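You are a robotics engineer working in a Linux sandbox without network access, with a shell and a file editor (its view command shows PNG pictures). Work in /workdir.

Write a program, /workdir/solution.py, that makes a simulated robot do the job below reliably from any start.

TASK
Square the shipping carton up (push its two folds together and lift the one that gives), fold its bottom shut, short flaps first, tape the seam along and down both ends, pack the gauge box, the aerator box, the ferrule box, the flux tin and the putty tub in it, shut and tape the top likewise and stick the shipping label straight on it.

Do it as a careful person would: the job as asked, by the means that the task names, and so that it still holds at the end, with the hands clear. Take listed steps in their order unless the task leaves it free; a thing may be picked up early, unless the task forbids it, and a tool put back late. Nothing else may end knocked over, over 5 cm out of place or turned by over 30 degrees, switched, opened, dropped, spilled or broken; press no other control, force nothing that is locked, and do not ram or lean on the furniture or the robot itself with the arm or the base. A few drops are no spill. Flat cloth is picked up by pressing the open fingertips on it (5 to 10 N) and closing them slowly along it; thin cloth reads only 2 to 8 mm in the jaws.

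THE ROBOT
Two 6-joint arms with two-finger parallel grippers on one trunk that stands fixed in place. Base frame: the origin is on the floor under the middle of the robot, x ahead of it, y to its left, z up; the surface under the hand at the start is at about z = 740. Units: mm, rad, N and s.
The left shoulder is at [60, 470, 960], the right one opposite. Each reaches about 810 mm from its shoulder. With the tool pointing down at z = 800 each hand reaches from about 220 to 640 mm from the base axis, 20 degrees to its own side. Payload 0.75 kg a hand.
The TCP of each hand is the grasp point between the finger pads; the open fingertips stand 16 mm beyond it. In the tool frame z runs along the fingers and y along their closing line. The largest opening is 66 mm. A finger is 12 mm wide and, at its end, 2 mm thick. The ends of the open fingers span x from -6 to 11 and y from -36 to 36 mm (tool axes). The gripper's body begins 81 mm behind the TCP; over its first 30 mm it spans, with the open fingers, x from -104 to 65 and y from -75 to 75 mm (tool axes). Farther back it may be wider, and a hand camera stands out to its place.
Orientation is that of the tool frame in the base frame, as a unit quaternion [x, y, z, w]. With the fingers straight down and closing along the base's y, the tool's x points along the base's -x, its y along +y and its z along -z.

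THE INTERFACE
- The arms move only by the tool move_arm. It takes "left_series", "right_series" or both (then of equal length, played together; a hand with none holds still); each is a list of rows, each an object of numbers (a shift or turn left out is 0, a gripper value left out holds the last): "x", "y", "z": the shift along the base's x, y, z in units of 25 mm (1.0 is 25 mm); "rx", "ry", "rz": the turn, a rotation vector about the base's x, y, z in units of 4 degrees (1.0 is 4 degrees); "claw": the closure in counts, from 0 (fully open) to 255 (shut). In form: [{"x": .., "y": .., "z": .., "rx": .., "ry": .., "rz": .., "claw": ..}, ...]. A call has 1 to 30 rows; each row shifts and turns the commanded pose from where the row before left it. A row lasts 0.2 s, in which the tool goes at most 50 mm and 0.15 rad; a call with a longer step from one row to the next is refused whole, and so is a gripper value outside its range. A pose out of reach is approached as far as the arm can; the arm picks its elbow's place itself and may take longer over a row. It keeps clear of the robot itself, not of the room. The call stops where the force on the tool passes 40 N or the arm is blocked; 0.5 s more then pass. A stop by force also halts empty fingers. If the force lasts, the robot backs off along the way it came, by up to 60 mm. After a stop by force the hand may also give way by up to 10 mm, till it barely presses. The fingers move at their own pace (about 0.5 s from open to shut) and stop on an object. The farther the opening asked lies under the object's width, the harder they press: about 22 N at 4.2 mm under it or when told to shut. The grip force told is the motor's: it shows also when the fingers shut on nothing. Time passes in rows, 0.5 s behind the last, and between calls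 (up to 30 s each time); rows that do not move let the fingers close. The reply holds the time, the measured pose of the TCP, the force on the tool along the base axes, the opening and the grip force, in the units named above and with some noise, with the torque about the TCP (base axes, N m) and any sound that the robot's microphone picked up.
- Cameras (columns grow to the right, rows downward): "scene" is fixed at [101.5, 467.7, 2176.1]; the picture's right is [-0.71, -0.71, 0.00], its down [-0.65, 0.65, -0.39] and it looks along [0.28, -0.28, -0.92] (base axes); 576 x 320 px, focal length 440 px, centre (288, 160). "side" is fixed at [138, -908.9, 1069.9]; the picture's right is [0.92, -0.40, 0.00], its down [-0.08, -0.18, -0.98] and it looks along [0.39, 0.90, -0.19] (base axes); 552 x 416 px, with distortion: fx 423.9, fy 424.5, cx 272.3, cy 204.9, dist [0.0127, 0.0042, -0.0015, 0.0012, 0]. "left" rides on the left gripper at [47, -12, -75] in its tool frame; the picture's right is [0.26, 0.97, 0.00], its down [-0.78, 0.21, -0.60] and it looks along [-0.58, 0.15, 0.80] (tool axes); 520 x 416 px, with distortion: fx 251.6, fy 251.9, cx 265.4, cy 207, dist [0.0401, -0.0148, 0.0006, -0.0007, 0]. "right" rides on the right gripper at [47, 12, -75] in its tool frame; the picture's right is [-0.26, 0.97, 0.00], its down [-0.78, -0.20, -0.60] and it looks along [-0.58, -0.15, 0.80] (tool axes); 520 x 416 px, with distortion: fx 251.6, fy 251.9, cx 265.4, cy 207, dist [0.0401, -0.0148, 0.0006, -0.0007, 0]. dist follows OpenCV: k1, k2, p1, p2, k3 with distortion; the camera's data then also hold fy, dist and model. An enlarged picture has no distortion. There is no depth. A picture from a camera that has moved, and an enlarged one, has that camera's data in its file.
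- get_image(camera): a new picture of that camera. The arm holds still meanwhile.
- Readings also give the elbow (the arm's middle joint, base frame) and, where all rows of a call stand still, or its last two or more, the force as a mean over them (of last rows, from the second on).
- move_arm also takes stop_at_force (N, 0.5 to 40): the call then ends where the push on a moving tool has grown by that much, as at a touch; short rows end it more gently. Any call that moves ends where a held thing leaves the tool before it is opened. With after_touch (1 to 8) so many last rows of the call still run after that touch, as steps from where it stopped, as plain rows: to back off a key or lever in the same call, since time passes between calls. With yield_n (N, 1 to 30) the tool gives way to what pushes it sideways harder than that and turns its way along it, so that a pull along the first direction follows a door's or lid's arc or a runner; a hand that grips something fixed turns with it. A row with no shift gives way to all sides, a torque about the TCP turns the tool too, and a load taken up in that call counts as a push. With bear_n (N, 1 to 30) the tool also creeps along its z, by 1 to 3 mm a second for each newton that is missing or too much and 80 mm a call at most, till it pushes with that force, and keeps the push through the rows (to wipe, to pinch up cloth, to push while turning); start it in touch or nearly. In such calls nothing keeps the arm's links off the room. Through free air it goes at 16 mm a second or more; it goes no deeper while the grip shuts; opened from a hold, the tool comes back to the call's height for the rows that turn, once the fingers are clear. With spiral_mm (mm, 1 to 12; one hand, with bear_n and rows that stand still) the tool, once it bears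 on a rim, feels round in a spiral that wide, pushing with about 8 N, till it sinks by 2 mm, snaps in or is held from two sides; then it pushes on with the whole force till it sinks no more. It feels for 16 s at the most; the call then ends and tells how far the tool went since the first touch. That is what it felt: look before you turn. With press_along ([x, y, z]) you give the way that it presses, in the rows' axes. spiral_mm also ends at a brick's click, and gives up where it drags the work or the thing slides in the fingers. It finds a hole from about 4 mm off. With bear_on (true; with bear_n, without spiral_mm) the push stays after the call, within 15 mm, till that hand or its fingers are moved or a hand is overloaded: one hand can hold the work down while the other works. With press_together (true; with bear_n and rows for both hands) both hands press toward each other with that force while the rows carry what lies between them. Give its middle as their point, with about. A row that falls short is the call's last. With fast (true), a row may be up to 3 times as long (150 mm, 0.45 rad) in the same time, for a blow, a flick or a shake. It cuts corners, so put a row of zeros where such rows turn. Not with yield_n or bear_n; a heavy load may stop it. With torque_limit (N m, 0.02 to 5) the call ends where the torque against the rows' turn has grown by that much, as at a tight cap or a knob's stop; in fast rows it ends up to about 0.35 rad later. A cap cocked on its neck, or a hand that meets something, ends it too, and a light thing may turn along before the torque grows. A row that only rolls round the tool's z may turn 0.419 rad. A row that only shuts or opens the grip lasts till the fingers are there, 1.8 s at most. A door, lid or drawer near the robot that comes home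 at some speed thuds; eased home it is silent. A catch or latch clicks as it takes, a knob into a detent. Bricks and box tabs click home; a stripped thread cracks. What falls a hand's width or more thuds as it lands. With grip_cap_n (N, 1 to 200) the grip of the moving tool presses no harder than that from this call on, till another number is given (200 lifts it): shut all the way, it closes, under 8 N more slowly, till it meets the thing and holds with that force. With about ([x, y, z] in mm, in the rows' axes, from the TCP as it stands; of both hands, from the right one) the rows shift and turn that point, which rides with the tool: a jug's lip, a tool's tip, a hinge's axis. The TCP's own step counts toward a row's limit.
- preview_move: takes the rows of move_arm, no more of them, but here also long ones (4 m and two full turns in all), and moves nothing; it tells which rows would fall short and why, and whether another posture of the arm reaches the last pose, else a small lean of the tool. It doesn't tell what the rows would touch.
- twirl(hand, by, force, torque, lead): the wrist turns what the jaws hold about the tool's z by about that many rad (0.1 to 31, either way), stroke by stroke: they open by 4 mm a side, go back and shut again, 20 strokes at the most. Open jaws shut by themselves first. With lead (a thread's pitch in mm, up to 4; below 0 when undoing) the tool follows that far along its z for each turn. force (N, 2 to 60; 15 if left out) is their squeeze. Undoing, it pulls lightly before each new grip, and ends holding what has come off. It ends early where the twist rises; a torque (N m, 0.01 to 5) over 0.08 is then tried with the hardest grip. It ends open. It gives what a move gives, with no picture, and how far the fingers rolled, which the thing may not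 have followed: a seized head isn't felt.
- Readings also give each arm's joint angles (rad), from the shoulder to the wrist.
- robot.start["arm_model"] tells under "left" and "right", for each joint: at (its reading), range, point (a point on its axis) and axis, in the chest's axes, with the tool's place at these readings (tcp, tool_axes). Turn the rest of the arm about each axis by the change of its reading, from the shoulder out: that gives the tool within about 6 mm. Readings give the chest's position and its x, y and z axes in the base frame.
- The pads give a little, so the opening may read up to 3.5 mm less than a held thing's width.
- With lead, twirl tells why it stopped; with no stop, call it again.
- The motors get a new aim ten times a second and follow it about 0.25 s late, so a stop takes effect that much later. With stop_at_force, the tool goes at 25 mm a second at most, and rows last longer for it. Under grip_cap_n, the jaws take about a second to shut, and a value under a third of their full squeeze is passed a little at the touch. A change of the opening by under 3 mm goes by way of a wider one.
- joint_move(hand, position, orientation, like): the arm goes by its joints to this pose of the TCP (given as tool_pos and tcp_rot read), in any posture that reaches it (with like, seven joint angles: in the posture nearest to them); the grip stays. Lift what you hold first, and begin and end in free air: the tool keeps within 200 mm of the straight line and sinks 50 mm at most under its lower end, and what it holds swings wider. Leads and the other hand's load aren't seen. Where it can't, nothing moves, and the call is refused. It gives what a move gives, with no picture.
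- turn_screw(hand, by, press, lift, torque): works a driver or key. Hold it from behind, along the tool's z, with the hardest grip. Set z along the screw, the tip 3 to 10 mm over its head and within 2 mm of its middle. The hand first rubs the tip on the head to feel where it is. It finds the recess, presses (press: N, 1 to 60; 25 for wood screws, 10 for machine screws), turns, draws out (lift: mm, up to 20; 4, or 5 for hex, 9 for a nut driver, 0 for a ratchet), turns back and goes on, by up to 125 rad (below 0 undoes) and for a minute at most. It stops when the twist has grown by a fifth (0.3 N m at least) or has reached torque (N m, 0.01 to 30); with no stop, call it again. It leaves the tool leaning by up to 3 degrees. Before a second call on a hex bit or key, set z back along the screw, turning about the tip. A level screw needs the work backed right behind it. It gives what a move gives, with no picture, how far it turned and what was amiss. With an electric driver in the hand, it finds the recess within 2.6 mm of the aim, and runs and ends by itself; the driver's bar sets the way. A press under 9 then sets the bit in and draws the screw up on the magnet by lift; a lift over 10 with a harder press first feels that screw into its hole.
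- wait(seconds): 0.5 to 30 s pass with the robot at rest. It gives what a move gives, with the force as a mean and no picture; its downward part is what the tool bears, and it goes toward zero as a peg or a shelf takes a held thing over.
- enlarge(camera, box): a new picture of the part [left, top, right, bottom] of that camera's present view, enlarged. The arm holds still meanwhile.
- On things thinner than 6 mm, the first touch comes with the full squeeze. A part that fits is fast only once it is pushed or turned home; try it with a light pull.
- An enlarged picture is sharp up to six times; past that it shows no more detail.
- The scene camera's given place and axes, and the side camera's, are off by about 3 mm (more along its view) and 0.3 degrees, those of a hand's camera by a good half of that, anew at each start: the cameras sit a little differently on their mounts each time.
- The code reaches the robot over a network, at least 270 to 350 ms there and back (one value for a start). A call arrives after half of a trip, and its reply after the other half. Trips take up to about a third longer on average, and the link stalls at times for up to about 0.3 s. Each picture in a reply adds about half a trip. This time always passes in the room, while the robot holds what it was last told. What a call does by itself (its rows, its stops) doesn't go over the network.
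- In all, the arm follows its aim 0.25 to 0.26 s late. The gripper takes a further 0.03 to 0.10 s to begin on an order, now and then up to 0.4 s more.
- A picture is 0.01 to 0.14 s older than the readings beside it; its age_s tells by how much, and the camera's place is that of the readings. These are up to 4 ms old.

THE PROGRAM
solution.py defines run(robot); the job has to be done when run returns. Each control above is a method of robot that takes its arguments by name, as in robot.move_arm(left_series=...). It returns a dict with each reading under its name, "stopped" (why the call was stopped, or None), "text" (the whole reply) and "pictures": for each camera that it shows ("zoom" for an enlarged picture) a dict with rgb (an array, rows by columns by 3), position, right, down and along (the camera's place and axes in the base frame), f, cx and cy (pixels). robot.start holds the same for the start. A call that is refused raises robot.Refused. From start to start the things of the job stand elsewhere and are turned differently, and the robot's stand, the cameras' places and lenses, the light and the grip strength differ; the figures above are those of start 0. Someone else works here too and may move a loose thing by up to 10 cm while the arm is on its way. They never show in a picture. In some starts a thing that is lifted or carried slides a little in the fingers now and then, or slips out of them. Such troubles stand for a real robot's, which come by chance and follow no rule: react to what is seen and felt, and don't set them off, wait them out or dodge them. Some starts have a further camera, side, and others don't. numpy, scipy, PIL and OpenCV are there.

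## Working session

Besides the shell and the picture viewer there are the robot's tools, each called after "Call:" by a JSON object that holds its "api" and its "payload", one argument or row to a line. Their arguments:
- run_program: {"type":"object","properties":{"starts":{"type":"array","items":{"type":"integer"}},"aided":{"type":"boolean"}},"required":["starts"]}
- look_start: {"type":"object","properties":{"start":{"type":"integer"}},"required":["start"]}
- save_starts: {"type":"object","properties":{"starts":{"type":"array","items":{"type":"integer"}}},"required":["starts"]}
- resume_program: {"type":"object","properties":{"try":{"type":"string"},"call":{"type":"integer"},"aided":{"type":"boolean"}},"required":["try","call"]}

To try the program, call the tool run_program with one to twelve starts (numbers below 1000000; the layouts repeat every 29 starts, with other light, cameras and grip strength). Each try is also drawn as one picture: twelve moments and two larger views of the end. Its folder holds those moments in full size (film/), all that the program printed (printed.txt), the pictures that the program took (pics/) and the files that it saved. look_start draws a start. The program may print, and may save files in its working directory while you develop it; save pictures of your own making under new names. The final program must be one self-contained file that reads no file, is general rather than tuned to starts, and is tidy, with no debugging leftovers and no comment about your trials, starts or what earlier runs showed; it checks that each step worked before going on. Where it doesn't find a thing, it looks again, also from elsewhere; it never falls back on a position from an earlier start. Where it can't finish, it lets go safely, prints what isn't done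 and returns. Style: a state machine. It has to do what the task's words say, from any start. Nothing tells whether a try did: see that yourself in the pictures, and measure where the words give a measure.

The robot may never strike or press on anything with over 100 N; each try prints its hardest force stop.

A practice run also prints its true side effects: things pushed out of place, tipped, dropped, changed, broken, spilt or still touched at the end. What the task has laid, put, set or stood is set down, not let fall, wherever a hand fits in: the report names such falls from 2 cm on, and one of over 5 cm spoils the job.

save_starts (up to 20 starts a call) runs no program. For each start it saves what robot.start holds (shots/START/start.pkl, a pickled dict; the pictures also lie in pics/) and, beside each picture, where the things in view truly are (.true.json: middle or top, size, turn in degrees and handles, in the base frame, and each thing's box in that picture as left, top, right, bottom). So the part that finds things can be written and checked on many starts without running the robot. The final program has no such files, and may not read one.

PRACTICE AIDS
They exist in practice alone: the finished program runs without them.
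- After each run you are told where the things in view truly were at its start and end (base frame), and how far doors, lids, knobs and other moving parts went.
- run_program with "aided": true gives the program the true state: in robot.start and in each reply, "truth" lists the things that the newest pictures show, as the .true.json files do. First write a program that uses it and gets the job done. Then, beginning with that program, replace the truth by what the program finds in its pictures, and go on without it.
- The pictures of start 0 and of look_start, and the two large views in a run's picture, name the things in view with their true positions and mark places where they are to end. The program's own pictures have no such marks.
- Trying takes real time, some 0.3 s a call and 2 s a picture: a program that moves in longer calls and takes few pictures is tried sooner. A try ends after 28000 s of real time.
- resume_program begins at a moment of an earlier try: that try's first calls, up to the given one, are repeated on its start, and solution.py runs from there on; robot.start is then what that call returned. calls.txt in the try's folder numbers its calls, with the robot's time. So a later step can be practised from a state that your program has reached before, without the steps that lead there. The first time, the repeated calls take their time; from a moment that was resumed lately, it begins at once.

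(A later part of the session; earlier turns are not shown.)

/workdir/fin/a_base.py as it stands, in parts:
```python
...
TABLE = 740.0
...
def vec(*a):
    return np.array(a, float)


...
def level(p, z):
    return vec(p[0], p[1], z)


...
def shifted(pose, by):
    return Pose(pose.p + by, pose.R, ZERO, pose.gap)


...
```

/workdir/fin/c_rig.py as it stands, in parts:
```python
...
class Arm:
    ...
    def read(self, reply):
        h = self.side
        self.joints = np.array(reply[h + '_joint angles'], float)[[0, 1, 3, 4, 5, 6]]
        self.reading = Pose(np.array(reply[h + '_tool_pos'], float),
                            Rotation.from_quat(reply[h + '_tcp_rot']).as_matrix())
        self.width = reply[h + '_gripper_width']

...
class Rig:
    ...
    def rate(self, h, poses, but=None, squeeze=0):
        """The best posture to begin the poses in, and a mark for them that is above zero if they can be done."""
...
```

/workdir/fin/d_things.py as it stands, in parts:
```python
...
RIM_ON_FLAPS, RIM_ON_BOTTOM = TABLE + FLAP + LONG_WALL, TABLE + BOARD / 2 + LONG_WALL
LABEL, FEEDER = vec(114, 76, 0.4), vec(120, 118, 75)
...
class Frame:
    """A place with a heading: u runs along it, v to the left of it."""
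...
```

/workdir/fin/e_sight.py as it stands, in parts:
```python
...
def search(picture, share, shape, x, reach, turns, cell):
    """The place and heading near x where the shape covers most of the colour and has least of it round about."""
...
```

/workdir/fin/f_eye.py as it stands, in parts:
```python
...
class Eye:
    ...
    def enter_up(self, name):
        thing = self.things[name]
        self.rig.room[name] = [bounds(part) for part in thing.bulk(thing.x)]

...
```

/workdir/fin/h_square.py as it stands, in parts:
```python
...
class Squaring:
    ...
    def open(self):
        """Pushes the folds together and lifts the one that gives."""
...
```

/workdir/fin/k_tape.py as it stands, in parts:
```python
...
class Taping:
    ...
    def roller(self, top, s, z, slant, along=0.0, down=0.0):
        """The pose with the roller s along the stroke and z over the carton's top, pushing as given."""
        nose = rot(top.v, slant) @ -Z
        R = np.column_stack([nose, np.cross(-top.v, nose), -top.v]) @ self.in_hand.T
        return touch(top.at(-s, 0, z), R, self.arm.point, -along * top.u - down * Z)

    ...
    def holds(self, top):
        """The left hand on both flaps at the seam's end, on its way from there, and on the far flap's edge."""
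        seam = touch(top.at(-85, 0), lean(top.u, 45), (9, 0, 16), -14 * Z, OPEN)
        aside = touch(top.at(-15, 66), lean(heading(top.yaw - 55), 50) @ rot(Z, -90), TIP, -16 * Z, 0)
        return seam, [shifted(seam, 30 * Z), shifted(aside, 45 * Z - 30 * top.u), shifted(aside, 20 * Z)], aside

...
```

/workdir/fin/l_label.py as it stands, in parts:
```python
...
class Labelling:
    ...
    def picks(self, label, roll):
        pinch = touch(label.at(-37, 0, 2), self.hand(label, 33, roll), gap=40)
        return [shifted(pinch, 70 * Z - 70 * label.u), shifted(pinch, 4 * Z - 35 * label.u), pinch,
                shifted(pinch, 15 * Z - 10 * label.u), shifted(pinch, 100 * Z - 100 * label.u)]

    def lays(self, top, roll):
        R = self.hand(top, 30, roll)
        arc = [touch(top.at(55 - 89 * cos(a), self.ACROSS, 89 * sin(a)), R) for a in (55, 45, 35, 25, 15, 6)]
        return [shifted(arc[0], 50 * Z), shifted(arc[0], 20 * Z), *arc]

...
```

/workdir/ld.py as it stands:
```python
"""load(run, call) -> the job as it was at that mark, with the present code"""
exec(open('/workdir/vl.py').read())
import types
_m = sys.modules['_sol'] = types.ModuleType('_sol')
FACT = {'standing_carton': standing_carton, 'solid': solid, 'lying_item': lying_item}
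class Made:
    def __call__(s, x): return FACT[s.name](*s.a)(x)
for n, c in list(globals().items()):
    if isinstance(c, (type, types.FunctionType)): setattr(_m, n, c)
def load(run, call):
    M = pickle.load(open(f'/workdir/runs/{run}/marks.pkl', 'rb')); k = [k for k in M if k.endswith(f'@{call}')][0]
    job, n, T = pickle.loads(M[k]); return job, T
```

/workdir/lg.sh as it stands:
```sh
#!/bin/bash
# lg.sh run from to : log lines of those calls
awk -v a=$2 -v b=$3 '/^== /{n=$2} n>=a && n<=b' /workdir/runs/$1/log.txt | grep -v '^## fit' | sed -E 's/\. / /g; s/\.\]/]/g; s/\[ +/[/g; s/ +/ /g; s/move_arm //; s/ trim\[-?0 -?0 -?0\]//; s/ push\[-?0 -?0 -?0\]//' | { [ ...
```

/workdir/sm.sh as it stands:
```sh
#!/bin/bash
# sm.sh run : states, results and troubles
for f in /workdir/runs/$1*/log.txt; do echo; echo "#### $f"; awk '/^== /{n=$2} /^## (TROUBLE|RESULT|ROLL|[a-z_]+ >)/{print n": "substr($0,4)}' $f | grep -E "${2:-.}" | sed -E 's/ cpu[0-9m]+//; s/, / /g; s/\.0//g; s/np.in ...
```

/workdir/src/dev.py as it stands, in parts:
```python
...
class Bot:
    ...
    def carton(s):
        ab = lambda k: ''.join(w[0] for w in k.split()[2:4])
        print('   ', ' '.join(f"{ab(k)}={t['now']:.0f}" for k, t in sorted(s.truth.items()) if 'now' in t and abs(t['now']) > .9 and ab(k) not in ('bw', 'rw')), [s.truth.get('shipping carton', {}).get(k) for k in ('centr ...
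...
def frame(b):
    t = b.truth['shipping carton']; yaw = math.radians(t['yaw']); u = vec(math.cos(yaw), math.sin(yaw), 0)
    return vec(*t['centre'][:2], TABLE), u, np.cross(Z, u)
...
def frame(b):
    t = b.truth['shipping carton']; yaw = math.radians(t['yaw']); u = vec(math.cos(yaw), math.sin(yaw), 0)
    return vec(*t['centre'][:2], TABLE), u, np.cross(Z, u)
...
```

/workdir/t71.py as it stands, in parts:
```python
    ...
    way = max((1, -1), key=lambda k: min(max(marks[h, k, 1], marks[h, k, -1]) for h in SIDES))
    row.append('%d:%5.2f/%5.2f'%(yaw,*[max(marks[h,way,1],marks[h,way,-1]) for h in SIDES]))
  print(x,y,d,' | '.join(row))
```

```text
truly, parts that move: shipping carton left top flap turns from 90 (shut) to 0 (open) degrees: 0 at the start, 0 to 157 on the way, 94.8 at the end; shipping carton left wall turns from 90 (shut) to 0 (open) degrees: 2 at the start, 2 to 135 on the way, 88.5 at the end; shipping carton left bottom flap turns from 90 (shut) to 0 (open) degrees: 0 at the start, -19 to 155.2 on the way, 89.7 at the end; shipping carton front bottom flap turns from 90 (shut) to 0 (open) degrees: 0 at the start, -3.5 to 90.5 on the way, 90 at the end; shipping carton front top flap turns from 90 (shut) to 0 (open) degrees: 0 at the start, -102.1 to 90.5 on the way, 90.2 at the end; shipping carton back bottom flap turns from 90 (shut) to 0 (open) degrees: 0 at the start, -3.6 to 90.6 on the way, 90 at the end; shipping carton back wall turns from 90 (shut) to 0 (open) degrees: 178 at the start, 45 to 178 on the way, 91.5 at the end; shipping carton back top flap turns from 90 (shut) to 0 (open) degrees: 0 at the start, -103.9 to 90.3 on the way, 90.1 at the end
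clear: the fingers missed the ferrule box
```

```bash
cd /workdir; cp -r fin fin_070; ./sm.sh 070_start161 . 170 | head -30; ./sm.sh 070_start182 . 200 | sed -n 5,28p; python3 t68.py 070 | cut -c1-200
```

```text
#### /workdir/runs/070_start161/log.txt
14: survey > calibrate 11:57 [425 86 -90 2] lw=2 [[425 85 742] -90 0]
71: calibrate > clear 12:00 [425 86 -90 2] lw=2 [[425 85 742] -90 0]
126: clear > slide 12:03 [425 87 -90 2] lw=2 [[425 85 742] -90 0]
142: slide > slide 12:04 [480 50 -104 2] lw=2 [[485 49 742] -101 0]
157: slide > slide 12:04 [480 50 -104 2] lw=2 [[485 47 742] -101 0]
172: slide > slide 12:05 [480 50 -104 2] lw=2 [[485 47 742] -101 0]
187: slide > slide 12:05 [480 50 -104 2] lw=2 [[486 48 742] -101 0]
202: slide > slide 12:06 [480 50 -104 2] lw=2 [[485 49 742] -101 0]
217: slide > slide 12:06 [480 50 -104 2] lw=2 [[486 47 742] -101 0]
232: slide > slide 12:07 [480 50 -104 2] lw=2 [[486 46 742] -101 0]
247: slide > slide 12:08 [480 50 -104 2] lw=2 [[487 46 742] -101 0]
261: slide > slide 12:08 [480 50 -104 2] lw=2 [[481 44 742] -103 0]
135: clear > slide 12:04 [477 -66 -101 2] lw=2 [[478 -64 742] -100 0]
149: slide > slide 12:05 [480 -10 -90 2] lw=2 [[478 -64 742] -100 0]
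153: slide > square 12:05 [481 -14 -90 2] lw=2 [[478 -64 742] -100 0]
171: RESULT catch True 
175: square > square 12:06 [481 6 -90 20] lw=24 [[478 -64 742] -100 0]
193: square > square 12:07 [485 -1 -89 87] lw=86 [[486 2 742] -89 0]
195: square > stand 12:08 [488 6 -89 88] lw=86 [[489 10 742] -89 0]
211: stand > place 12:08 [380 -30 -90 88 -5 -5 0 0] lb=-6 lw=90 rb=-1 [[292 -26 876] -90 90]
229: place > place 12:09 [405 -95 -28 88 -6 1 1 3] ft=2 lb=-5 lw=90 rb=-1 [[366 -171 876] -28 90]
233: place > fold 12:10 [407 -97 -28 90 -6 1 2 5] ft=1 lb=-5 lw=90 rb=-1 [[366 -171 876] -28 90]
298: fold > take_gun 12:14 [364 -60 -45 87 80 85 54 54] bb=53 fb=53 ft=2 lb=95 lt=1 lw=92 rb=98 [[321 -118 876] -45 90]
311: TROUBLE take_gun a move was cut short: stopped in row 9 (right hand): the held thing left the tool; the commanded pose is now the bb=53 fb=53 ft=2 lb=95 lt=1 lw=92 rb=98 [[321 -118 876] -45 90]
326: RESULT held_gun (([122 32 153.]) ([ 1 -10 0.])) 
326: take_gun > tape 12:15 [364 -60 -45 87 80 85 54 54] bb=53 fb=53 ft=2 lb=95 lt=1 lw=92 rb=98 [[321 -118 876] -45 90]
329: RESULT held_gun (([124 33 150.]) ([ 0 -9 0.])) 
335: TROUBLE tape the right arm has no good way to do the next move bb=90 fb=90 ft=2 lb=95 lt=1 lw=92 rb=98 [[321 -118 876] -45 90]
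341: RESULT held_gun (([124 33 150.]) ([ 0 -9 0.])) 
346: TROUBLE tape the right arm has no good way to do the next move bb=90 fb=90 ft=2 lb=95 lt=1 lw=91 rb=98 [[322 -117 876] -45 90]
352: RESULT held_gun (([124 33 150.]) ([ 0 -9 0.])) 
357: TROUBLE tape the right arm has no good way to do the next move bb=91 fb=91 ft=2 lb=96 lt=1 lw=90 rb=98 [[317 -108 876] -44 90]
363: RESULT held_gun (([122 32 153.]) ([ 1 -10 0.])) 
368: TROUBLE tape the right arm has no good way to do the next move bb=90 fb=90 ft=2 lb=95 lt=1 lw=88 rb=97 [[316 -105 876] -43 90]
374: RESULT held_gun (([124 33 151.]) ([ 0 -9 0.])) 
379: TROUBLE tape the right arm has no good way to do the next move bb=90 fb=90 ft=2 lb=95 lt=1 lw=88 rb=97 [[316 -104 876] -43 90]
158 188 x3=26 Lrel=-131 Lmiss=0 d=227 z=160 miss -2,-2 F 19,26 | -37 z=154 miss 8,1 F 3,17 | -103 z=114 miss -6,-1 F 12,13 => lw 87 slid -9
159 224 x3=23 Lrel=-131 Lmiss=-0 d=227 z=157 miss -1,2 F 19,22 | -33 z=152 miss 4,3 F 1,16 | -104 z=111 miss -5,2 F 10,12 => lw 89 slid -11
160 190 x3=25 Lrel=-128 Lmiss=-3 d=227 z=158 miss -2,1 F 16,23 | -35 z=151 miss 6,4 F 2,14 | -100 z=110 miss -9,2 F 11,10 => lw 94 slid -9
164 176 x3=23 Lrel=-136 Lmiss=5 d=229 z=158 miss -4,1 F 20,26 | -36 z=151 miss 6,3 F -0,16 | -104 z=110 miss -7,2 F 12,12 => lw 87 slid -18
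166 167 x3=24 Lrel=-132 Lmiss=2 d=228 z=158 miss -3,0 F 16,26 | -36 z=152 miss 6,3 F 1,15 | -103 z=111 miss -8,1 F 11,13 => lw 86 slid -14
167 197 x3=22 Lrel=-137 Lmiss=6 d=227 z=158 miss -1,0 F 21,23 | -33 z=151 miss 5,3 F 0,12 | -105 z=111 miss -3,1 F 14,10 => lw 93 slid -9
168 189 x3=26 Lrel=-135 Lmiss=4 d=225 z=160 miss -0,-1 F 20,24 | -32 z=154 miss 5,0 F 1,14 | -106 z=114 miss -2,-1 F 11,11 => lw 88 slid -13
175 178 x3=22 Lrel=-132 Lmiss=1 d=228 z=160 miss -3,-1 F 15,26 | -38 z=154 miss 8,0 F -0,16 | -103 z=114 miss -7,-2 F 10,15 => lw 87 slid -7
178 179 x3=23 Lrel=-135 Lmiss=4 d=228 z=160 miss -3,-1 F 16,23 | -36 z=154 miss 6,1 F 0,16 | -103 z=113 miss -7,-1 F 12,12 => lw 87 slid -10
182 189 x3=24 Lrel=-131 Lmiss=1 d=225 z=157 miss 0,1 F 16,24 | -35 z=152 miss 8,3 F -2,17 | -98 z=112 miss -9,0 F 12,11 => lw 86 slid -2
186 228 x3=23 Lrel=-132 Lmiss=1 d=226 z=158 miss -1,1 F 15,26 | -37 z=152 miss 9,3 F 2,16 | -100 z=112 miss -8,1 F 10,14 => lw 87 slid -11
```

```bash
cd /workdir && ./sm.sh 070 'RESULT (inspect|askew|catch)|TROUBLE|fold >|: tape >' 130 | grep -v "TROUBLE tape"
```

```text
#### /workdir/runs/070_start158/log.txt
170: RESULT catch True 
286: fold > take_gun 12:12 [362 -63 -26 87 80 85 54 54] bb=54 fb=54 lb=96 lw=89 rb=97 [[326 -138 876] -26 90]
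341: tape > stow_gun 12:15 [365 -59 -26 89 73 68 54 54] bb=90 bt=1 fb=90 ft=2 lb=96 lw=89 rb=97 [[328 -137 876] -26 90]
364: RESULT inspect ((1) [(40) (40)]) 
560: fold > take_gun 12:27 [403 -97 -28 91 80 85 54 54] bb=90 bt=48 fb=90 ft=48 lb=90 lt=96 lw=89 rb=90 rt=88 [[357 -173 792] 152 
620: tape > stow_gun 12:31 [396 -92 -28 91 79 73 53 49] bb=90 bt=90 fb=90 ft=90 lb=90 lt=96 lw=89 rb=90 rt=90 [[358 -174 792] 152 
643: RESULT inspect ((1) [(40) (40)]) 
683: RESULT askew -0.5909194605716905 {'name': 'shipping label' 'centre': [384 -135 845] 'size': [76 114 0] 'yaw': -119 'tilt': 0 

#### /workdir/runs/070_start159/log.txt
206: RESULT catch True 
318: fold > take_gun 12:13 [374 -68 -23 87 80 85 54 54] bb=54 fb=53 ft=1 lb=94 lw=88 rb=96 [[336 -141 876] -23 90]
372: tape > stow_gun 12:16 [374 -66 -22 87 80 85 52 55] bb=90 bt=-1 fb=90 ft=1 lb=93 lw=88 rb=96 [[336 -139 876] -23 90]
395: RESULT inspect ((1) [(40) (40)]) 
590: fold > take_gun 12:29 [402 -95 -28 91 80 85 54 54] bb=90 bt=49 fb=90 ft=49 lb=90 lt=93 lw=88 rb=90 rt=89 [[356 -168 792] 152 
644: tape > stow_gun 12:33 [397 -94 -28 91 79 85 48 51] bb=90 bt=90 fb=90 ft=90 lb=90 lt=93 lw=88 rb=90 rt=90 [[357 -168 792] 152 
668: RESULT inspect ((1) [(40) (40)]) 
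677: TROUBLE take_label a move was cut short: stopped in row 2 (right hand): the force on the tool passed its limit at 43 N (the r
722: RESULT askew -03905629504536989 {'name': 'shipping label' 'centre': [392 -132 845] 'size': [76 114 0] 'yaw': -110 'tilt': 0 '

#### /workdir/runs/070_start160/log.txt
171: RESULT catch True 
304: fold > take_gun 12:13 [400 -70 -32 87 80 85 54 54] bb=53 fb=53 ft=3 lb=92 lw=92 rb=93 [[359 -142 876] -30 90]
360: tape > stow_gun 12:16 [411 -68 -30 91 80 86 54 56] bb=90 fb=90 lb=92 lw=91 rb=93 [[359 -140 876] -30 90]
383: RESULT inspect ((1) [(40) (40)]) 
473: TROUBLE pack the fingers missed the ferrule box bb=90 bt=-61 fb=90 ft=-57 lb=90 lw=91 rb=90 [[380 -36 792] 180 90]
657: fold > take_gun 12:30 [404 -95 -29 88 80 85 54 54] bb=90 bt=47 fb=90 ft=49 lb=90 lt=95 lw=91 rb=90 rt=88 [[348 -167 792] 152 
711: tape > stow_gun 12:33 [400 -93 -28 88 80 83 49 48] bb=90 bt=90 fb=90 ft=90 lb=90 lt=94 lw=91 rb=90 rt=90 [[349 -167 792] 153 
734: RESULT inspect ((1) [(40) (40)]) 
782: RESULT askew 0.2726008876466466 {'name': 'shipping label' 'centre': [374 -123 845] 'size': [76 114 0] 'yaw': -117 'tilt': 0 '

#### /workdir/runs/070_start161/log.txt

#### /workdir/runs/070_start164/log.txt
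158: RESULT catch True 
286: fold > take_gun 12:12 [382 -66 -37 87 80 85 54 54] bb=53 fb=53 lb=93 lw=92 rb=98 [[350 -129 876] -37 90]
341: tape > stow_gun 12:16 [399 -61 -37 91 80 82 52 53] bb=90 bt=1 fb=90 lb=93 lw=91 rb=98 [[351 -127 876] -37 90]
365: RESULT inspect ((1) [(40) (40)]) 
576: fold > take_gun 12:28 [402 -95 -28 88 80 85 54 54] bb=90 bt=49 fb=90 ft=48 lb=90 lt=95 lw=91 rb=90 rt=88 [[356 -166 792] 152 
632: tape > stow_gun 12:32 [396 -92 -28 89 80 83 47 49] bb=90 bt=90 fb=90 ft=90 lb=90 lt=95 lw=91 rb=90 rt=90 [[356 -165 792] 153 
656: RESULT inspect ((1) [(40) (40)]) 
700: RESULT askew 0.3980670593845872 {'name': 'shipping label' 'centre': [382 -123 845] 'size': [76 114 0] 'yaw': -117 'tilt': 1 '

#### /workdir/runs/070_start166/log.txt
148: RESULT catch True 
265: fold > take_gun 12:11 [377 -73 -24 88 80 85 54 54] bb=53 fb=53 lb=95 lw=88 rb=93 [[343 -144 876] -22 90]
322: tape > stow_gun 12:15 [380 -67 -23 88 75 85 53 53] bb=90 bt=1 fb=90 lb=95 lw=88 rb=93 [[344 -143 876] -22 90]
346: RESULT inspect ((1) [(40) (40)]) 
550: fold > take_gun 12:28 [404 -97 -29 92 80 85 54 54] bb=90 bt=48 fb=90 ft=48 lb=90 lt=95 lw=88 rb=90 rt=89 [[359 -170 792] 152 
565: TROUBLE take_gun a move was cut short: stopped in row 10 (right hand): the held thing left the tool; the commanded pose is no
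580: TROUBLE take_gun a move was cut short: stopped in row 8 (right hand): the held thing left the tool; the commanded pose is now
634: tape > stow_gun 12:33 [398 -93 -28 92 80 84 48 49] bb=90 bt=90 fb=90 ft=90 lb=90 lt=95 lw=88 rb=90 rt=90 [[360 -170 792] 153 
657: RESULT inspect ((1) [(40) (40)]) 
705: RESULT askew -1.1833759918791174 {'name': 'shipping label' 'centre': [380 -129 845] 'size': [76 114 0] 'yaw': -119 'tilt': 0 

#### /workdir/runs/070_start167/log.txt
144: RESULT catch True 
298: fold > take_gun 12:13 [378 -75 -22 88 80 85 54 54] bb=53 fb=53 lb=93 lw=88 rb=92 [[351 -157 876] -21 90]
353: tape > stow_gun 12:16 [382 -70 -21 88 80 85 52 54] bb=90 bt=-2 fb=90 lb=93 lw=88 rb=92 [[351 -155 876] -20 90]
376: RESULT inspect ((1) [(40) (40)]) 
564: fold > take_gun 12:27 [404 -97 -28 92 80 85 54 54] bb=90 bt=48 fb=90 ft=48 lb=90 lt=94 lw=88 rb=90 rt=89 [[361 -179 792] 152 
620: tape > stow_gun 12:31 [397 -94 -28 92 80 85 47 49] bb=90 bt=90 fb=90 ft=90 lb=90 lt=94 lw=88 rb=90 rt=90 [[362 -179 792] 152 
643: RESULT inspect ((0.9473684210526315) [(40) (24)]) 
694: tape > stow_gun 12:36 [397 -93 -28 92 90 83 80 89] bb=90 bt=90 fb=90 ft=90 lb=90 lt=94 lw=88 rb=90 rt=90 [[365 -180 792] 153 
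717: RESULT inspect ((1) [(40) (40)]) 
728: TROUBLE take_label a move was cut short: stopped in row 2 (right hand): the force on the tool passed its limit at 45 N (the r
777: RESULT askew -0.5980689072752767 {'name': 'shipping label' 'centre': [408 -151 845] 'size': [76 114 0] 'yaw': -109 'tilt': 0 

#### /workdir/runs/070_start168/log.txt
170: RESULT catch True 
288: fold > take_gun 12:12 [377 -76 -24 88 80 85 54 54] bb=53 fb=53 lb=96 lw=88 rb=93 [[344 -151 876] -23 90]
343: tape > stow_gun 12:15 [381 -70 -23 88 76 84 53 54] bb=90 bt=1 fb=90 ft=2 lb=96 lw=88 rb=93 [[346 -149 876] -22 90]
366: RESULT inspect ((1) [(40) (40)]) 
561: fold > take_gun 12:28 [403 -95 -28 92 80 85 54 54] bb=90 bt=49 fb=90 ft=48 lb=90 lt=97 lw=88 rb=90 rt=89 [[359 -172 792] 152 
617: tape > stow_gun 12:32 [397 -91 -28 92 80 84 48 49] bb=90 bt=90 fb=90 ft=90 lb=90 lt=97 lw=88 rb=90 rt=90 [[360 -173 792] 152 
639: RESULT inspect ((1) [(40) (40)]) 
681: RESULT askew -0.2951679882856695 {'name': 'shipping label' 'centre': [381 -130 845] 'size': [76 114 0] 'yaw': -118 'tilt': 0 

#### /workdir/runs/070_start175/log.txt
160: RESULT catch True 
276: fold > take_gun 12:12 [376 -69 -22 88 80 85 54 54] bb=53 fb=53 lb=92 lw=88 rb=96 [[347 -149 876] -22 90]
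330: tape > stow_gun 12:15 [381 -65 -21 87 77 83 54 58] bb=90 fb=90 lb=92 lw=88 rb=96 [[349 -147 876] -21 90]
353: RESULT inspect ((1) [(40) (40)]) 
562: fold > take_gun 12:27 [403 -96 -28 92 80 85 54 54] bb=90 bt=49 fb=90 ft=49 lb=90 lt=94 lw=88 rb=90 rt=89 [[360 -177 792] 152 
617: tape > stow_gun 12:31 [398 -94 -28 92 80 82 49 55] bb=90 bt=90 fb=90 ft=90 lb=90 lt=94 lw=88 rb=90 rt=90 [[361 -177 792] 152 
640: RESULT inspect ((1) [(40) (40)]) 
681: RESULT askew -0.47786389811030006 {'name': 'shipping label' 'centre': [382 -136 845] 'size': [76 114 0] 'yaw': -119 'tilt': 0

#### /workdir/runs/070_start178/log.txt
160: RESULT catch True 
276: fold > take_gun 12:12 [372 -71 -22 88 80 85 54 54] bb=53 bt=2 fb=53 lb=97 lw=88 rb=96 [[349 -151 876] -21 90]
331: tape > stow_gun 12:16 [377 -65 -21 88 80 85 53 53] bb=90 bt=1 fb=90 lb=96 lw=88 rb=96 [[348 -150 876] -21 90]
354: RESULT inspect ((1) [(40) (40)]) 
481: TROUBLE pack the fingers missed the flux tin bb=90 bt=-59 fb=90 ft=-60 lb=90 lw=88 rb=90 [[395 -43 792] -179 90]
560: fold > take_gun 12:28 [403 -96 -28 92 80 85 54 54] bb=90 bt=48 fb=90 ft=48 lb=90 lt=95 lw=88 rb=90 rt=89 [[363 -177 792] 152 
616: tape > stow_gun 12:32 [396 -93 -28 92 80 80 48 48] bb=90 bt=90 fb=90 ft=90 lb=90 lt=95 lw=88 rb=90 rt=90 [[364 -177 792] 152 
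639: RESULT inspect ((1) [(40) (40)]) 
687: RESULT askew -08180949745163701 {'name': 'shipping label' 'centre': [381 -135 845] 'size': [76 114 0] 'yaw': -118 'tilt': 0 '

#### /workdir/runs/070_start182/log.txt
171: RESULT catch True 
298: fold > take_gun 12:14 [364 -60 -45 87 80 85 54 54] bb=53 fb=53 ft=2 lb=95 lt=1 lw=92 rb=98 [[321 -118 876] -45 90]
311: TROUBLE take_gun a move was cut short: stopped in row 9 (right hand): the held thing left the tool; the commanded pose is now

#### /workdir/runs/070_start186/log.txt
129: TROUBLE clear the fingers missed the ferrule box lw=2 [[383 -56 742] -64 0]
210: RESULT catch True 
326: fold > take_gun 12:13 [372 -59 -26 87 80 85 54 54] bb=54 fb=53 lb=95 lw=88 rb=99 [[330 -129 876] -24 90]
392: tape > stow_gun 12:17 [375 -51 -23 87 80 85 54 55] bb=90 bt=2 fb=90 ft=1 lb=95 lw=88 rb=99 [[331 -125 876] -24 90]
415: RESULT inspect ((1) [(40) (40)]) 
618: fold > take_gun 12:29 [403 -94 -28 91 80 85 54 54] bb=90 bt=48 fb=90 ft=49 lb=90 lt=95 lw=88 rb=90 rt=88 [[352 -169 792] 152 
683: tape > stow_gun 12:33 [398 -91 -28 91 73 85 50 45] bb=90 bt=90 fb=90 ft=90 lb=90 lt=95 lw=88 rb=90 rt=90 [[353 -169 792] 152 
705: RESULT inspect ((1) [(40) (40)]) 
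751: RESULT askew -0.4374518949887687 {'name': 'shipping label' 'centre': [376 -130 845] 'size': [76 114 0] 'yaw': -118 'tilt': 0 
```

```bash
cd /workdir && cat fin/l_label.py; Q=1 ./lg.sh 070_start159 669 690 | cut -c1-260; Q=1 ./lg.sh 070_start167 720 729 | cut -c1-260
```

```text
# ---------------------------------------------------------------- the label

class Labelling:
    """The right hand takes the label by its free end, lays it on the near flap and rubs it down."""

    ACROSS = -40   # from the seam to the label's middle

    def __init__(self, rig, eye):
        self.rig, self.eye, self.arm = rig, eye, rig.arm[RIGHT]
        self.roll = None

    def hand(self, frame, dip, roll):
        return lean(frame.u, dip) @ rot(Z, roll)

    def picks(self, label, roll):
        pinch = touch(label.at(-37, 0, 2), self.hand(label, 33, roll), gap=40)
        return [shifted(pinch, 70 * Z - 70 * label.u), shifted(pinch, 4 * Z - 35 * label.u), pinch,
                shifted(pinch, 15 * Z - 10 * label.u), shifted(pinch, 100 * Z - 100 * label.u)]

    def lays(self, top, roll):
        R = self.hand(top, 30, roll)
        arc = [touch(top.at(55 - 89 * cos(a), self.ACROSS, 89 * sin(a)), R) for a in (55, 45, 35, 25, 15, 6)]
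        return [shifted(arc[0], 50 * Z), shifted(arc[0], 20 * Z), *arc]

    def take(self, top):
        rig, thing = self.rig, self.eye.things['label']
        for _ in range(4):
            self.eye.find('label')
            label = thing.frame(TABLE + FEEDER[2])
            self.roll = max((90, -90), key=lambda k: min(rig.rate(RIGHT, self.picks(label, k), ('label',))[0],
                                                         rig.rate(RIGHT, self.lays(top, k))[0]))
            rig.enter(RIGHT, self.picks(label, self.roll))
            rig.settle(RIGHT, rounds=1)
            rig.wait(0.5)
            if self.eye.glance('label', RIGHT, 25) and thing.frame(label.origin[2]).apart(label) < 25:
                break
        else:
            raise Trouble('the label does not keep its place')
        _, before, pinch, up, away = self.picks(thing.frame(label.origin[2]), self.roll)
        rig.go(RIGHT, before, step=15)
        rig.settle(RIGHT)
        rig.go(RIGHT, pinch, step=8)
        rig.settle(RIGHT)
        rig.grip({RIGHT: 0})
        self.arm.held = (np.array([[0, 0, 40, 45], [0, 0, 85, 45]]),)
        rig.go(RIGHT, up._replace(gap=None), step=4, must=False)
        rig.go(RIGHT, away._replace(gap=None), step=10, must=False)
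        if self.eye.glance('label', SCENE, 20):
            self.arm.let_go()
            raise Trouble('the label has stayed on its feeder')

    def put_back(self):
        _, before, pinch, up, away = self.picks(self.eye.things['label'].frame(TABLE + FEEDER[2]), self.roll)
        self.rig.enter(RIGHT, [shifted(pinch, 90 * Z)._replace(gap=None)])
        self.rig.go(RIGHT, shifted(pinch, 4 * Z)._replace(gap=None), step=8)
        self.arm.let_go()
        self.rig.go(RIGHT, pinch, before, away, step=8)

    def lay(self, top):
        rig = self.rig
        high, over, *arc = self.lays(top, self.roll)
        rig.enter(RIGHT, [high, over, *arc])
        try:
            self.eye.confirm()
        except Trouble:
            self.eye.rest(RIGHT)
            raise
        rig.go(RIGHT, over, step=15)
        rig.settle(RIGHT, rounds=3)
        rig.follow({RIGHT: arc}, step=5)
        self.arm.let_go()
        rig.go(RIGHT, shifted(arc[-1], 5 * Z)._replace(gap=12), still=2)
        rig.go(RIGHT, shifted(arc[-1], 5 * Z - 40 * top.u), shifted(arc[-1], 60 * Z - 50 * top.u), step=4)

    def rub(self, top):
        """Presses the label down with both fingertips, from the end that was laid first."""
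        rig = self.rig
        dab = lambda R, i, up, force=0: touch(top.at(i, self.ACROSS, up), R, (4, 0, 16), -force * Z, 40)
        options = [lean(top.u, 60), lean(top.v, 60)]
        R = options[rig.enter(RIGHT, *([dab(R, 44, 50), dab(R, 44, 0), dab(R, -48, 0)] for R in options), bias=0.1)]
        rig.go(RIGHT, dab(R, 44, 20), step=15)
        rig.settle(RIGHT, rounds=1)
        for i in (44, 20, -2, -24, -48):
            rig.go(RIGHT, dab(R, i, 14), dab(R, i, 0), dab(R, i, 0, 8), dab(R, i, 0, 8), dab(R, i, 0, 8), dab(R, i, 14), step=6)
        rig.shift(RIGHT, 60 * Z)

    def askew(self, top):
        """By how many degrees the label on the carton is off its seam, or None if it is not seen there."""
        thing = self.eye.things['label']
        thing.become(solid(LABEL, top.origin[2]), (*top.at(0, self.ACROSS)[:2], top.yaw), thing.spread)
        return wrap(thing.x[2] - top.yaw, 90) if self.eye.glance('label', SCENE, 50) else None

669 wait t1581.5 |## MARK take_label@669
670 enlarge scene |## spot carton True [396.5 -93.2 -27.2 91 90 87.7 90 88.9] true [357.0, -168.0, 792.0] 152.0 bb=90 bt=90 fb=90 ft=90 lb=90 lt=93 lw=88 rb=90 rt=90 
671 enlarge scene |## spot label True [599.5 -274.8 -14.7] true [598.0, -272.0, 815.0] -105.0 
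672 30 r t1589.5 | r p[504 -254 887] miss[0 2 -1] r1 F[-5 -4 2] w65.9 q[0.81 0.36 2.01 -1.5 0.79 0.58]
673 3 r t1591.1 | r p[505 -253 887] miss[-1 1 -1] r1 F[-5 -5 1] w40.2 q[0.81 0.36 2 -1.5 0.79 0.57]
674 wait t1592.4
675 enlarge right |## spot label True [598.1 -274.7 -14.6] true [598.0, -272.0, 815.0] -105.0 
676 5 r t1594.8 | r p[538 -248 854] miss[-9 -9 -33] r4 F[-13 -8 27] w36.1 q[0.76 0.51 1.94 -1.69 0.77 0.77]
677 2 r t1596.1 | r p[542 -249 857] miss[-13 -7 -36] r8 trim[-7 -7 -28] F[-2 -1 3] w38.7 q[0.76 0.52 1.94 -1.75 0.8 0.88] | !! stopped in row 2 (right hand): the force on the tool passed its limit at 43 N (the readings are from after the stop); the commanded p
678 get_image side
679 enlarge side |## bb=90 bt=90 fb=90 ft=90 lb=90 lt=93 lw=88 rb=90 rt=90 [[378.0, -175.0, 792.0], 160.0, 90]
680 10 lr t1600.0 | l p[210 395 983] miss[-0 0 -0] r0 F[0 1 -1] w65.7 q[0.41 -0.65 2.35 0.03 1.45 1.97] | r p[484 -250 947] miss[1 0 4] r1 F[5 5 -3] w33.7 q[0.87 0.2 2.07 -1.5 0.86 0.6 ]
681 wait t1601.3 |## MARK take_label@681
682 30 r t1608.2 | r p[222 -405 981] miss[1 1 2] r1 F[4 1 3] w33.7 q[0.44 -0.64 2.34 -0.03 1.4 1.97]
683 enlarge scene |## spot carton True [405.8 -95.6 -19.4 90.8 90 86.8 90 88.6] true [378.0, -175.0, 792.0] 160.0 bb=90 bt=90 fb=90 ft=90 lb=90 lt=93 lw=88 rb=90 rt=90 
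684 enlarge scene |## spot label True [599.5 -274.8 -14.7] true [598.0, -272.0, 815.0] -105.0 
685 30 r t1616.2 | r p[503 -251 883] miss[1 -1 2] r0 F[-4 -3 2] w33.7 q[0.81 0.37 2 -1.48 0.79 0.56]
686 2 r t1617.5 | r p[504 -249 884] miss[1 -3 2] r1 trim[1 -1 2] F[-3 -3 -1] w33.7 q[0.81 0.37 1.99 -1.48 0.79 0.55]
687 wait t1618.8
688 enlarge right |## spot label True [597.7 -274.6 -14.7] true [598.0, -272.0, 815.0] -105.0 
689 5 r t1621.2 | r p[529 -256 821] miss[-1 0 0] r0 trim[1 -1 2] F[-5 -4 3] w33.7 q[0.75 0.56 1.94 -1.66 0.75 0.76]
690 5 r t1623.1 | r p[563 -266 816] miss[-1 1 1] r0 trim[1 -1 2] F[-5 -3 3] w33.7 q[0.68 0.61 1.85 -1.67 0.7 0.7 ]

720 enlarge scene |## spot label True [663.1 -270.9 -8.2] true [667.0, -279.0, 815.0] -98.0 
721 30 r t1709.5 | r p[473 -368 966] miss[-4 0 -0] r1 F[-6 -3 0] w65.8 q[0.54 0.03 2.05 -0.93 0.92 -0.99]
722 17 r t1713.8 | r p[555 -245 892] miss[-3 2 -2] r0 F[-6 -5 1] w65.8 q[0.62 0.41 1.89 -1.48 0.64 -2.68]
723 3 r t1715.4 | r p[555 -244 892] miss[-4 0 -2] r1 F[-4 -2 2] w39.9 q[0.62 0.41 1.89 -1.48 0.64 -2.68]
724 2 r t1716.7 | r p[553 -243 892] miss[-2 -1 -2] r0 trim[-2 0 -1] F[3 1 3] w39.9 q[0.62 0.41 1.89 -1.49 0.64 -2.67]
725 wait t1718.0
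726 enlarge right |## spot label True [660.8 -270.3 -8.3] true [667.0, -279.0, 815.0] -98.0 
727 6 r t1720.6 | r p[599 -246 861] miss[-9 -14 -40] r4 trim[-2 0 -1] F[-16 -7 33] w39.9 q[0.55 0.56 1.79 -1.74 0.6 -2.44]
728 2 r t1721.9 | r p[602 -248 864] miss[-13 -12 -43] r6 trim[-7 -8 -28] F[-1 -0 1] w39.9 q[0.55 0.57 1.79 -1.8 0.62 -2.36] | !! stopped in row 2 (right hand): the force on the tool passed its limit at 45 N (the readings are from after the stop); the commanded
729 get_image side
```

```bash
cd /workdir && ./lg.sh 070_start182 234 298 | grep -E "spot|push|!!" | cut -c1-250
```

```text
235 enlarge scene |## spot carton True [406.5 -97.1 -28.2 89.8 -5 0.7 1.9 5.3] true [366.0, -171.0, 876.0] -28.0 ft=1 lb=-5 lw=90 rb=-1 
244 17 lr t552.7 | l p[455 -3 974] miss[3 3 6] r1 F[4 -16 2] push[2 3 -3] w0.1 | r p[352 -191 978] miss[3 -2 2] r1 trim[2 1 1] F[7 10 2] push[-2 -3 -3] w0.0
249 enlarge scene |## spot carton True [418.4 -94.2 -37.5 93.9 -4.5 0.5 -17.8 -10.9] true [371.0, -164.0, 876.0] -38.0 bb=-12 bt=1 fb=-19 lb=-5 lw=94 rb=-1 
257 2 lr t588.9 | l p[350 12 994] miss[0 -1 -0] r0 F[-5 9 -1] push[1 -1 0] w9.9 | r p[569 -172 987] miss[-1 1 2] r0 trim[2 -1 -0] F[14 5 2] push[-1 1 0] w65.9
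258 3 lr t590.6 | l p[371 -8 989] miss[0 3 -3] r1 F[-8 9 1] push[3 -2 -2] w10.1 | r p[546 -156 979] miss[-1 2 2] r0 trim[1 -1 1] F[16 3 2] push[-3 2 -2] w64.9
259 3 lr t592.0 | l p[386 -18 970] miss[-1 2 -3] r1 trim[0 1 -2] F[-5 6 5] push[3 -2 -4] w10.0 | r p[526 -141 959] miss[1 1 2] r0 trim[1 0 2] F[13 3 3] push[-3 2 -4] w65.1
260 3 lr t593.5 | l p[388 -14 941] miss[-2 -2 4] r0 trim[0 3 -4] F[2 -4 10] push[2 -1 -7] w10.0 | r p[518 -135 936] miss[7 -4 3] r1 trim[2 1 3] F[2 0 8] push[-2 1 -7] w65.8
261 2 lr t594.8 | l p[382 -7 919] miss[-1 -5 10] r1 trim[-1 1 -1] F[2 -2 9] push[-0 0 -9] w9.9 | r p[521 -135 916] miss[10 -7 8] r2 trim[6 -1 5] F[-1 5 6] push[0 -0 -9] w66.0
262 4 l t596.4 | l p[378 -4 915] miss[-3 -3 6] r1 F[8 -9 15] push[-0 0 -16] w9.6
263 3 r t597.9 | r p[525 -146 897] miss[5 3 12] r2 trim[2 -1 -0] F[-2 2 4] push[2 -2 -7] w66.0
264 3 r t599.4 | r p[533 -146 895] miss[-4 3 -2] r1 trim[5 1 7] F[-1 4 6] push[3 -2 -5] w66.0
265 5 r t601.2 | r p[521 -139 882] miss[5 -1 11] r1 trim[2 -1 -0] F[9 6 2] push[0 -0 -4] w43.8
266 3 r t602.9 | r p[521 -140 882] miss[6 -0 12] r1 trim[2 -1 -0] F[5 3 0] push[0 -0 -4] w21.5
268 3 r t617.4 | r p[520 -139 883] miss[7 -1 11] r1 trim[2 -1 -0] F[2 3 1] push[0 -0 -4] w36.7
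273 enlarge scene |## spot carton True [368.6 -75.7 -46.4 87.7 60 95 -17.7 -10.9] true [305.0, -131.0, 876.0] -47.0 bb=-11 bt=1 fb=-19 lb=80 lw=88 rb=98 
278 10 r t646.8 | r p[301 30 900] miss[8 -0 9] r1 trim[1 -1 -1] F[1 1 6] push[-2 2 -7] w65.7
279 3 r t648.2 | r p[302 33 893] miss[7 -3 1] r1 trim[5 -1 5] F[1 -0 5] push[-3 3 -5] w65.8
280 5 r t650.1 | r p[309 26 884] miss[3 1 10] r1 trim[1 -1 -1] F[2 9 1] push[-0 0 -4] w44.4
281 3 r t652.2 | r p[309 25 884] miss[3 2 10] r1 trim[1 -1 -1] F[-1 -3 -0] push[-0 0 -4] w20.7 | !! stopped in row 3 (right hand): the held thing left the tool; the commanded pose is now the measured one
282 1 lr t653.4 | l p[212 400 982] miss[-0 0 2] r0 F[-3 3 -3] w10.1 | r p[310 25 885] miss[1 2 8] r1 trim[1 -1 -1] F[0 3 -4] push[-0 0 -4] w21.1
284 3 r t667.9 | r p[314 25 891] miss[-2 2 3] r0 trim[1 -1 -1] F[0 1 0] push[-0 0 -4] w36.4
287 enlarge scene |## spot carton True [364 -60 -45.3 87.3 92 97.9 -18.1 -10.3] true [301.0, -116.0, 876.0] -45.0 bb=-11 fb=-18 lb=97 lt=1 lw=88 rb=98 
295 17 lr t697.9 | l p[383 14 974] miss[-12 -10 4] r1 trim[1 2 -0] F[3 13 2] push[-3 -3 -4] w0.0 | r p[293 -50 970] miss[2 -1 3] r1 trim[1 -2 -2] F[-7 -10 4] push[3 3 -4] w39.9
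296 10 lr t700.8 | l p[350 -14 934] miss[9 4 0] r1 trim[1 2 -0] F[-2 -1 15] push[-0 -0 -9] w0.0 | r p[307 -40 934] miss[-1 -0 -2] r1 trim[1 -2 -2] F[0 3 12] push[0 0 -9] w39.9
```

```bash
cd /workdir && grep "MARK tape" runs/070_start182/log.txt | head -2; cat > t74.py <<'E'
exec(open('ld.py').read())
job,T=load('070_start182',327); rig=job.rig; t=job.taping
for x,y in ((364,-60),(385,-60),(400,-95),(420,-55),(350,-100),(370,-20),(430,-110),(340,-40)):
  row=[]
  for yaw in (-5,-10,-15,-20,-28,-33,-36,-40,-45):
    top=Frame(vec(x,y,RIM_ON_FLAPS+2),yaw)
    P=[t.roller(top, *k) for k in ((-165, 50, -25), (-165, -30, -15), (-150, -44, -3),(-116, 12, -17), (146, 10, -50), (132, -42, -58))]
    seam, b, aside = t.holds(top)
    row.append('%d: %5.2f/%5.2f'%(yaw,rig.rate(LEFT,[shifted(seam, 100 * Z), seam, *b, aside])[0],rig.rate(RIGHT,P)[0]))
  print(x,y,' | '.join(row))
import glob,json
job,T=load('070_start159',669); rig=job.rig; L=job.labelling
seen={}
for f in sorted(glob.glob('runs/0[67]*/marks.pkl')):
    s=int(f.split('start')[1].split('/')[0])%29
    m=re.search(r'spot label True \[(.*?)\]',open(f.replace('marks.pkl','log.txt')).read())
    if m: seen[s]=np.array(m[1].split(),float)
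for s,x in sorted(seen.items()):
    label=Frame(level(x,TABLE+FEEDER[2]),x[2]); row=[]
    for c in ((397,-93,-28),(385,-55,-22),(380,-30,-18)):
        job.carton.x[:3]=c; job.eye.enter_up('carton'); top=job.carton.frame(RIM_ON_BOTTOM+2)
        row.append(' '.join('%5.2f/%5.2f'%(rig.rate(RIGHT,L.picks(label,k),[n for n in rig.room if n!='carton'])[0],rig.rate(RIGHT,L.lays(top,k))[0]) for k in (90,-90)))
    print(s,x.round(),' | '.join(row))
E
python3 t74.py
```

```text
## MARK tape@327
## MARK tape@338
364 -60 -5:  0.24/-0.08 | -10:  0.24/ 0.19 | -15:  0.24/ 0.24 | -20:  0.24/ 0.24 | -28:  0.24/ 0.24 | -33:  0.25/ 0.24 | -36:  0.25/ 0.08 | -40:  0.25/-0.20 | -45:  0.25/-0.20
385 -60 -5:  0.24/-0.21 | -10:  0.24/-0.12 | -15:  0.24/ 0.18 | -20:  0.24/ 0.24 | -28:  0.24/ 0.24 | -33:  0.25/ 0.24 | -36:  0.25/ 0.12 | -40:  0.25/-0.20 | -45:  0.25/-0.20
400 -95 -5:  0.01/-0.21 | -10:  0.24/-0.02 | -15:  0.24/ 0.20 | -20:  0.24/ 0.24 | -28:  0.24/ 0.24 | -33:  0.25/ 0.24 | -36:  0.25/ 0.24 | -40:  0.25/ 0.23 | -45:  0.25/-0.20
420 -55 -5:  0.24/-0.21 | -10:  0.24/-0.21 | -15:  0.24/-0.21 | -20:  0.24/-0.04 | -28:  0.25/ 0.24 | -33:  0.25/ 0.24 | -36:  0.25/ 0.09 | -40:  0.25/-0.21 | -45:  0.23/-0.20
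350 -100 -5:  0.06/ 0.24 | -10:  0.24/ 0.24 | -15:  0.24/ 0.24 | -20:  0.24/ 0.25 | -28:  0.24/ 0.25 | -33:  0.24/ 0.25 | -36:  0.24/ 0.25 | -40:  0.25/ 0.23 | -45:  0.25/-0.20
370 -20 -5:  0.22/-0.21 | -10:  0.24/-0.21 | -15:  0.24/ 0.09 | -20:  0.24/ 0.24 | -28:  0.25/ 0.23 | -33:  0.25/-0.21 | -36:  0.25/-0.21 | -40:  0.25/-0.21 | -45:  0.22/-0.21
430 -110 -5: -0.21/-0.21 | -10: -0.06/-0.21 | -15:  0.21/-0.21 | -20:  0.24/ 0.16 | -28:  0.24/ 0.24 | -33:  0.24/ 0.24 | -36:  0.25/ 0.24 | -40:  0.25/ 0.24 | -45:  0.06/ 0.04
340 -40 -5:  0.20/ 0.10 | -10:  0.23/ 0.24 | -15:  0.24/ 0.24 | -20:  0.24/ 0.24 | -28:  0.25/ 0.24 | -33:  0.25/-0.00 | -36:  0.25/-0.20 | -40:  0.25/-0.20 | -45:  0.25/-0.20
0 [ 735. -318.  -31.]  0.07/ 0.22  0.17/ 0.25 |  0.07/ 0.22  0.17/ 0.25 |  0.07/ 0.20  0.17/ 0.25
1 [ 738. -397.    4.]  0.04/ 0.22  0.04/ 0.25 |  0.04/ 0.22  0.04/ 0.25 |  0.04/ 0.20  0.04/ 0.25
2 [ 686. -444.  -12.]  0.22/ 0.22  0.25/ 0.25 |  0.22/ 0.22  0.25/ 0.25 |  0.22/ 0.20  0.25/ 0.25
3 [ 686. -291.   -9.]  0.19/ 0.22  0.22/ 0.25 |  0.22/ 0.22  0.25/ 0.25 |  0.22/ 0.20  0.25/ 0.25
4 [ 756. -384.   18.]  0.11/ 0.22  0.12/ 0.25 |  0.11/ 0.22  0.12/ 0.25 |  0.11/ 0.20  0.12/ 0.25
5 [ 665. -404.   25.]  0.23/ 0.22  0.26/ 0.25 |  0.23/ 0.22  0.26/ 0.25 |  0.23/ 0.20  0.26/ 0.25
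6 [ 642. -275.   -0.]  0.21/ 0.22  0.05/ 0.25 |  0.22/ 0.22  0.06/ 0.25 |  0.22/ 0.20  0.22/ 0.25
7 [ 692. -324.   -0.]  0.19/ 0.22  0.22/ 0.25 |  0.19/ 0.22  0.22/ 0.25 |  0.19/ 0.20  0.22/ 0.25
8 [ 704. -382.    4.]  0.08/ 0.22  0.10/ 0.25 |  0.08/ 0.22  0.10/ 0.25 |  0.08/ 0.20  0.10/ 0.25
9 [ 669. -454.  -14.]  0.22/ 0.22  0.25/ 0.25 |  0.22/ 0.22  0.25/ 0.25 |  0.22/ 0.20  0.25/ 0.25
10 [ 642. -379.   -0.]  0.19/ 0.22  0.22/ 0.25 |  0.19/ 0.22  0.22/ 0.25 |  0.19/ 0.20  0.22/ 0.25
11 [ 684. -366.  -13.]  0.22/ 0.22  0.25/ 0.25 |  0.22/ 0.22  0.25/ 0.25 |  0.22/ 0.20  0.25/ 0.25
12 [ 723. -410.    7.]  0.06/ 0.22  0.06/ 0.25 |  0.06/ 0.22  0.06/ 0.25 |  0.06/ 0.20  0.06/ 0.25
13 [ 701. -308.   -5.]  0.22/ 0.22  0.25/ 0.25 |  0.22/ 0.22  0.25/ 0.25 |  0.22/ 0.20  0.25/ 0.25
14 [ 600. -275.  -15.] -0.38/ 0.22 -0.35/ 0.25 |  0.10/ 0.22  0.02/ 0.25 |  0.23/ 0.20  0.05/ 0.25
15 [ 707. -394.    7.]  0.04/ 0.22  0.04/ 0.25 |  0.04/ 0.22  0.04/ 0.25 |  0.04/ 0.20  0.04/ 0.25
16 [ 644. -272.   -0.]  0.16/ 0.22  0.05/ 0.25 |  0.22/ 0.22  0.06/ 0.25 |  0.22/ 0.20  0.19/ 0.25
17 [ 702. -290.   22.]  0.10/ 0.22  0.11/ 0.25 |  0.10/ 0.22  0.11/ 0.25 |  0.10/ 0.20  0.11/ 0.25
18 [ 691. -377.    0.]  0.14/ 0.22  0.16/ 0.25 |  0.14/ 0.22  0.16/ 0.25 |  0.14/ 0.20  0.16/ 0.25
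19 [ 720. -448.   18.]  0.21/ 0.22  0.23/ 0.25 |  0.21/ 0.22  0.23/ 0.25 |  0.21/ 0.20  0.23/ 0.25
20 [ 713. -361.  -18.]  0.19/ 0.22  0.25/ 0.25 |  0.19/ 0.22  0.25/ 0.25 |  0.19/ 0.20  0.25/ 0.25
21 [ 701. -371.    9.]  0.05/ 0.22  0.04/ 0.25 |  0.05/ 0.22  0.04/ 0.25 |  0.05/ 0.20  0.04/ 0.25
22 [ 663. -271.   -8.] -0.12/ 0.22 -0.11/ 0.25 |  0.22/ 0.22  0.17/ 0.25 |  0.22/ 0.20  0.23/ 0.25
23 [ 601. -282.   -0.]  0.11/ 0.22 -0.01/ 0.25 |  0.23/ 0.22  0.02/ 0.25 |  0.23/ 0.20  0.25/ 0.25
24 [ 691. -478.   -0.]  0.06/ 0.22  0.05/ 0.25 |  0.06/ 0.22  0.05/ 0.25 |  0.06/ 0.20  0.05/ 0.25
25 [ 674. -397.   25.]  0.23/ 0.22  0.25/ 0.25 |  0.23/ 0.22  0.25/ 0.25 |  0.23/ 0.20  0.25/ 0.25
26 [ 669. -343.   -5.]  0.22/ 0.22  0.25/ 0.25 |  0.22/ 0.22  0.25/ 0.25 |  0.22/ 0.20  0.25/ 0.25
27 [ 694. -267.   -0.]  0.22/ 0.22  0.17/ 0.25 |  0.22/ 0.22  0.25/ 0.25 |  0.22/ 0.20  0.25/ 0.25
28 [ 676. -275.   18.]  0.05/ 0.22  0.04/ 0.25 |  0.05/ 0.22  0.04/ 0.25 |  0.05/ 0.20  0.04/ 0.25
```

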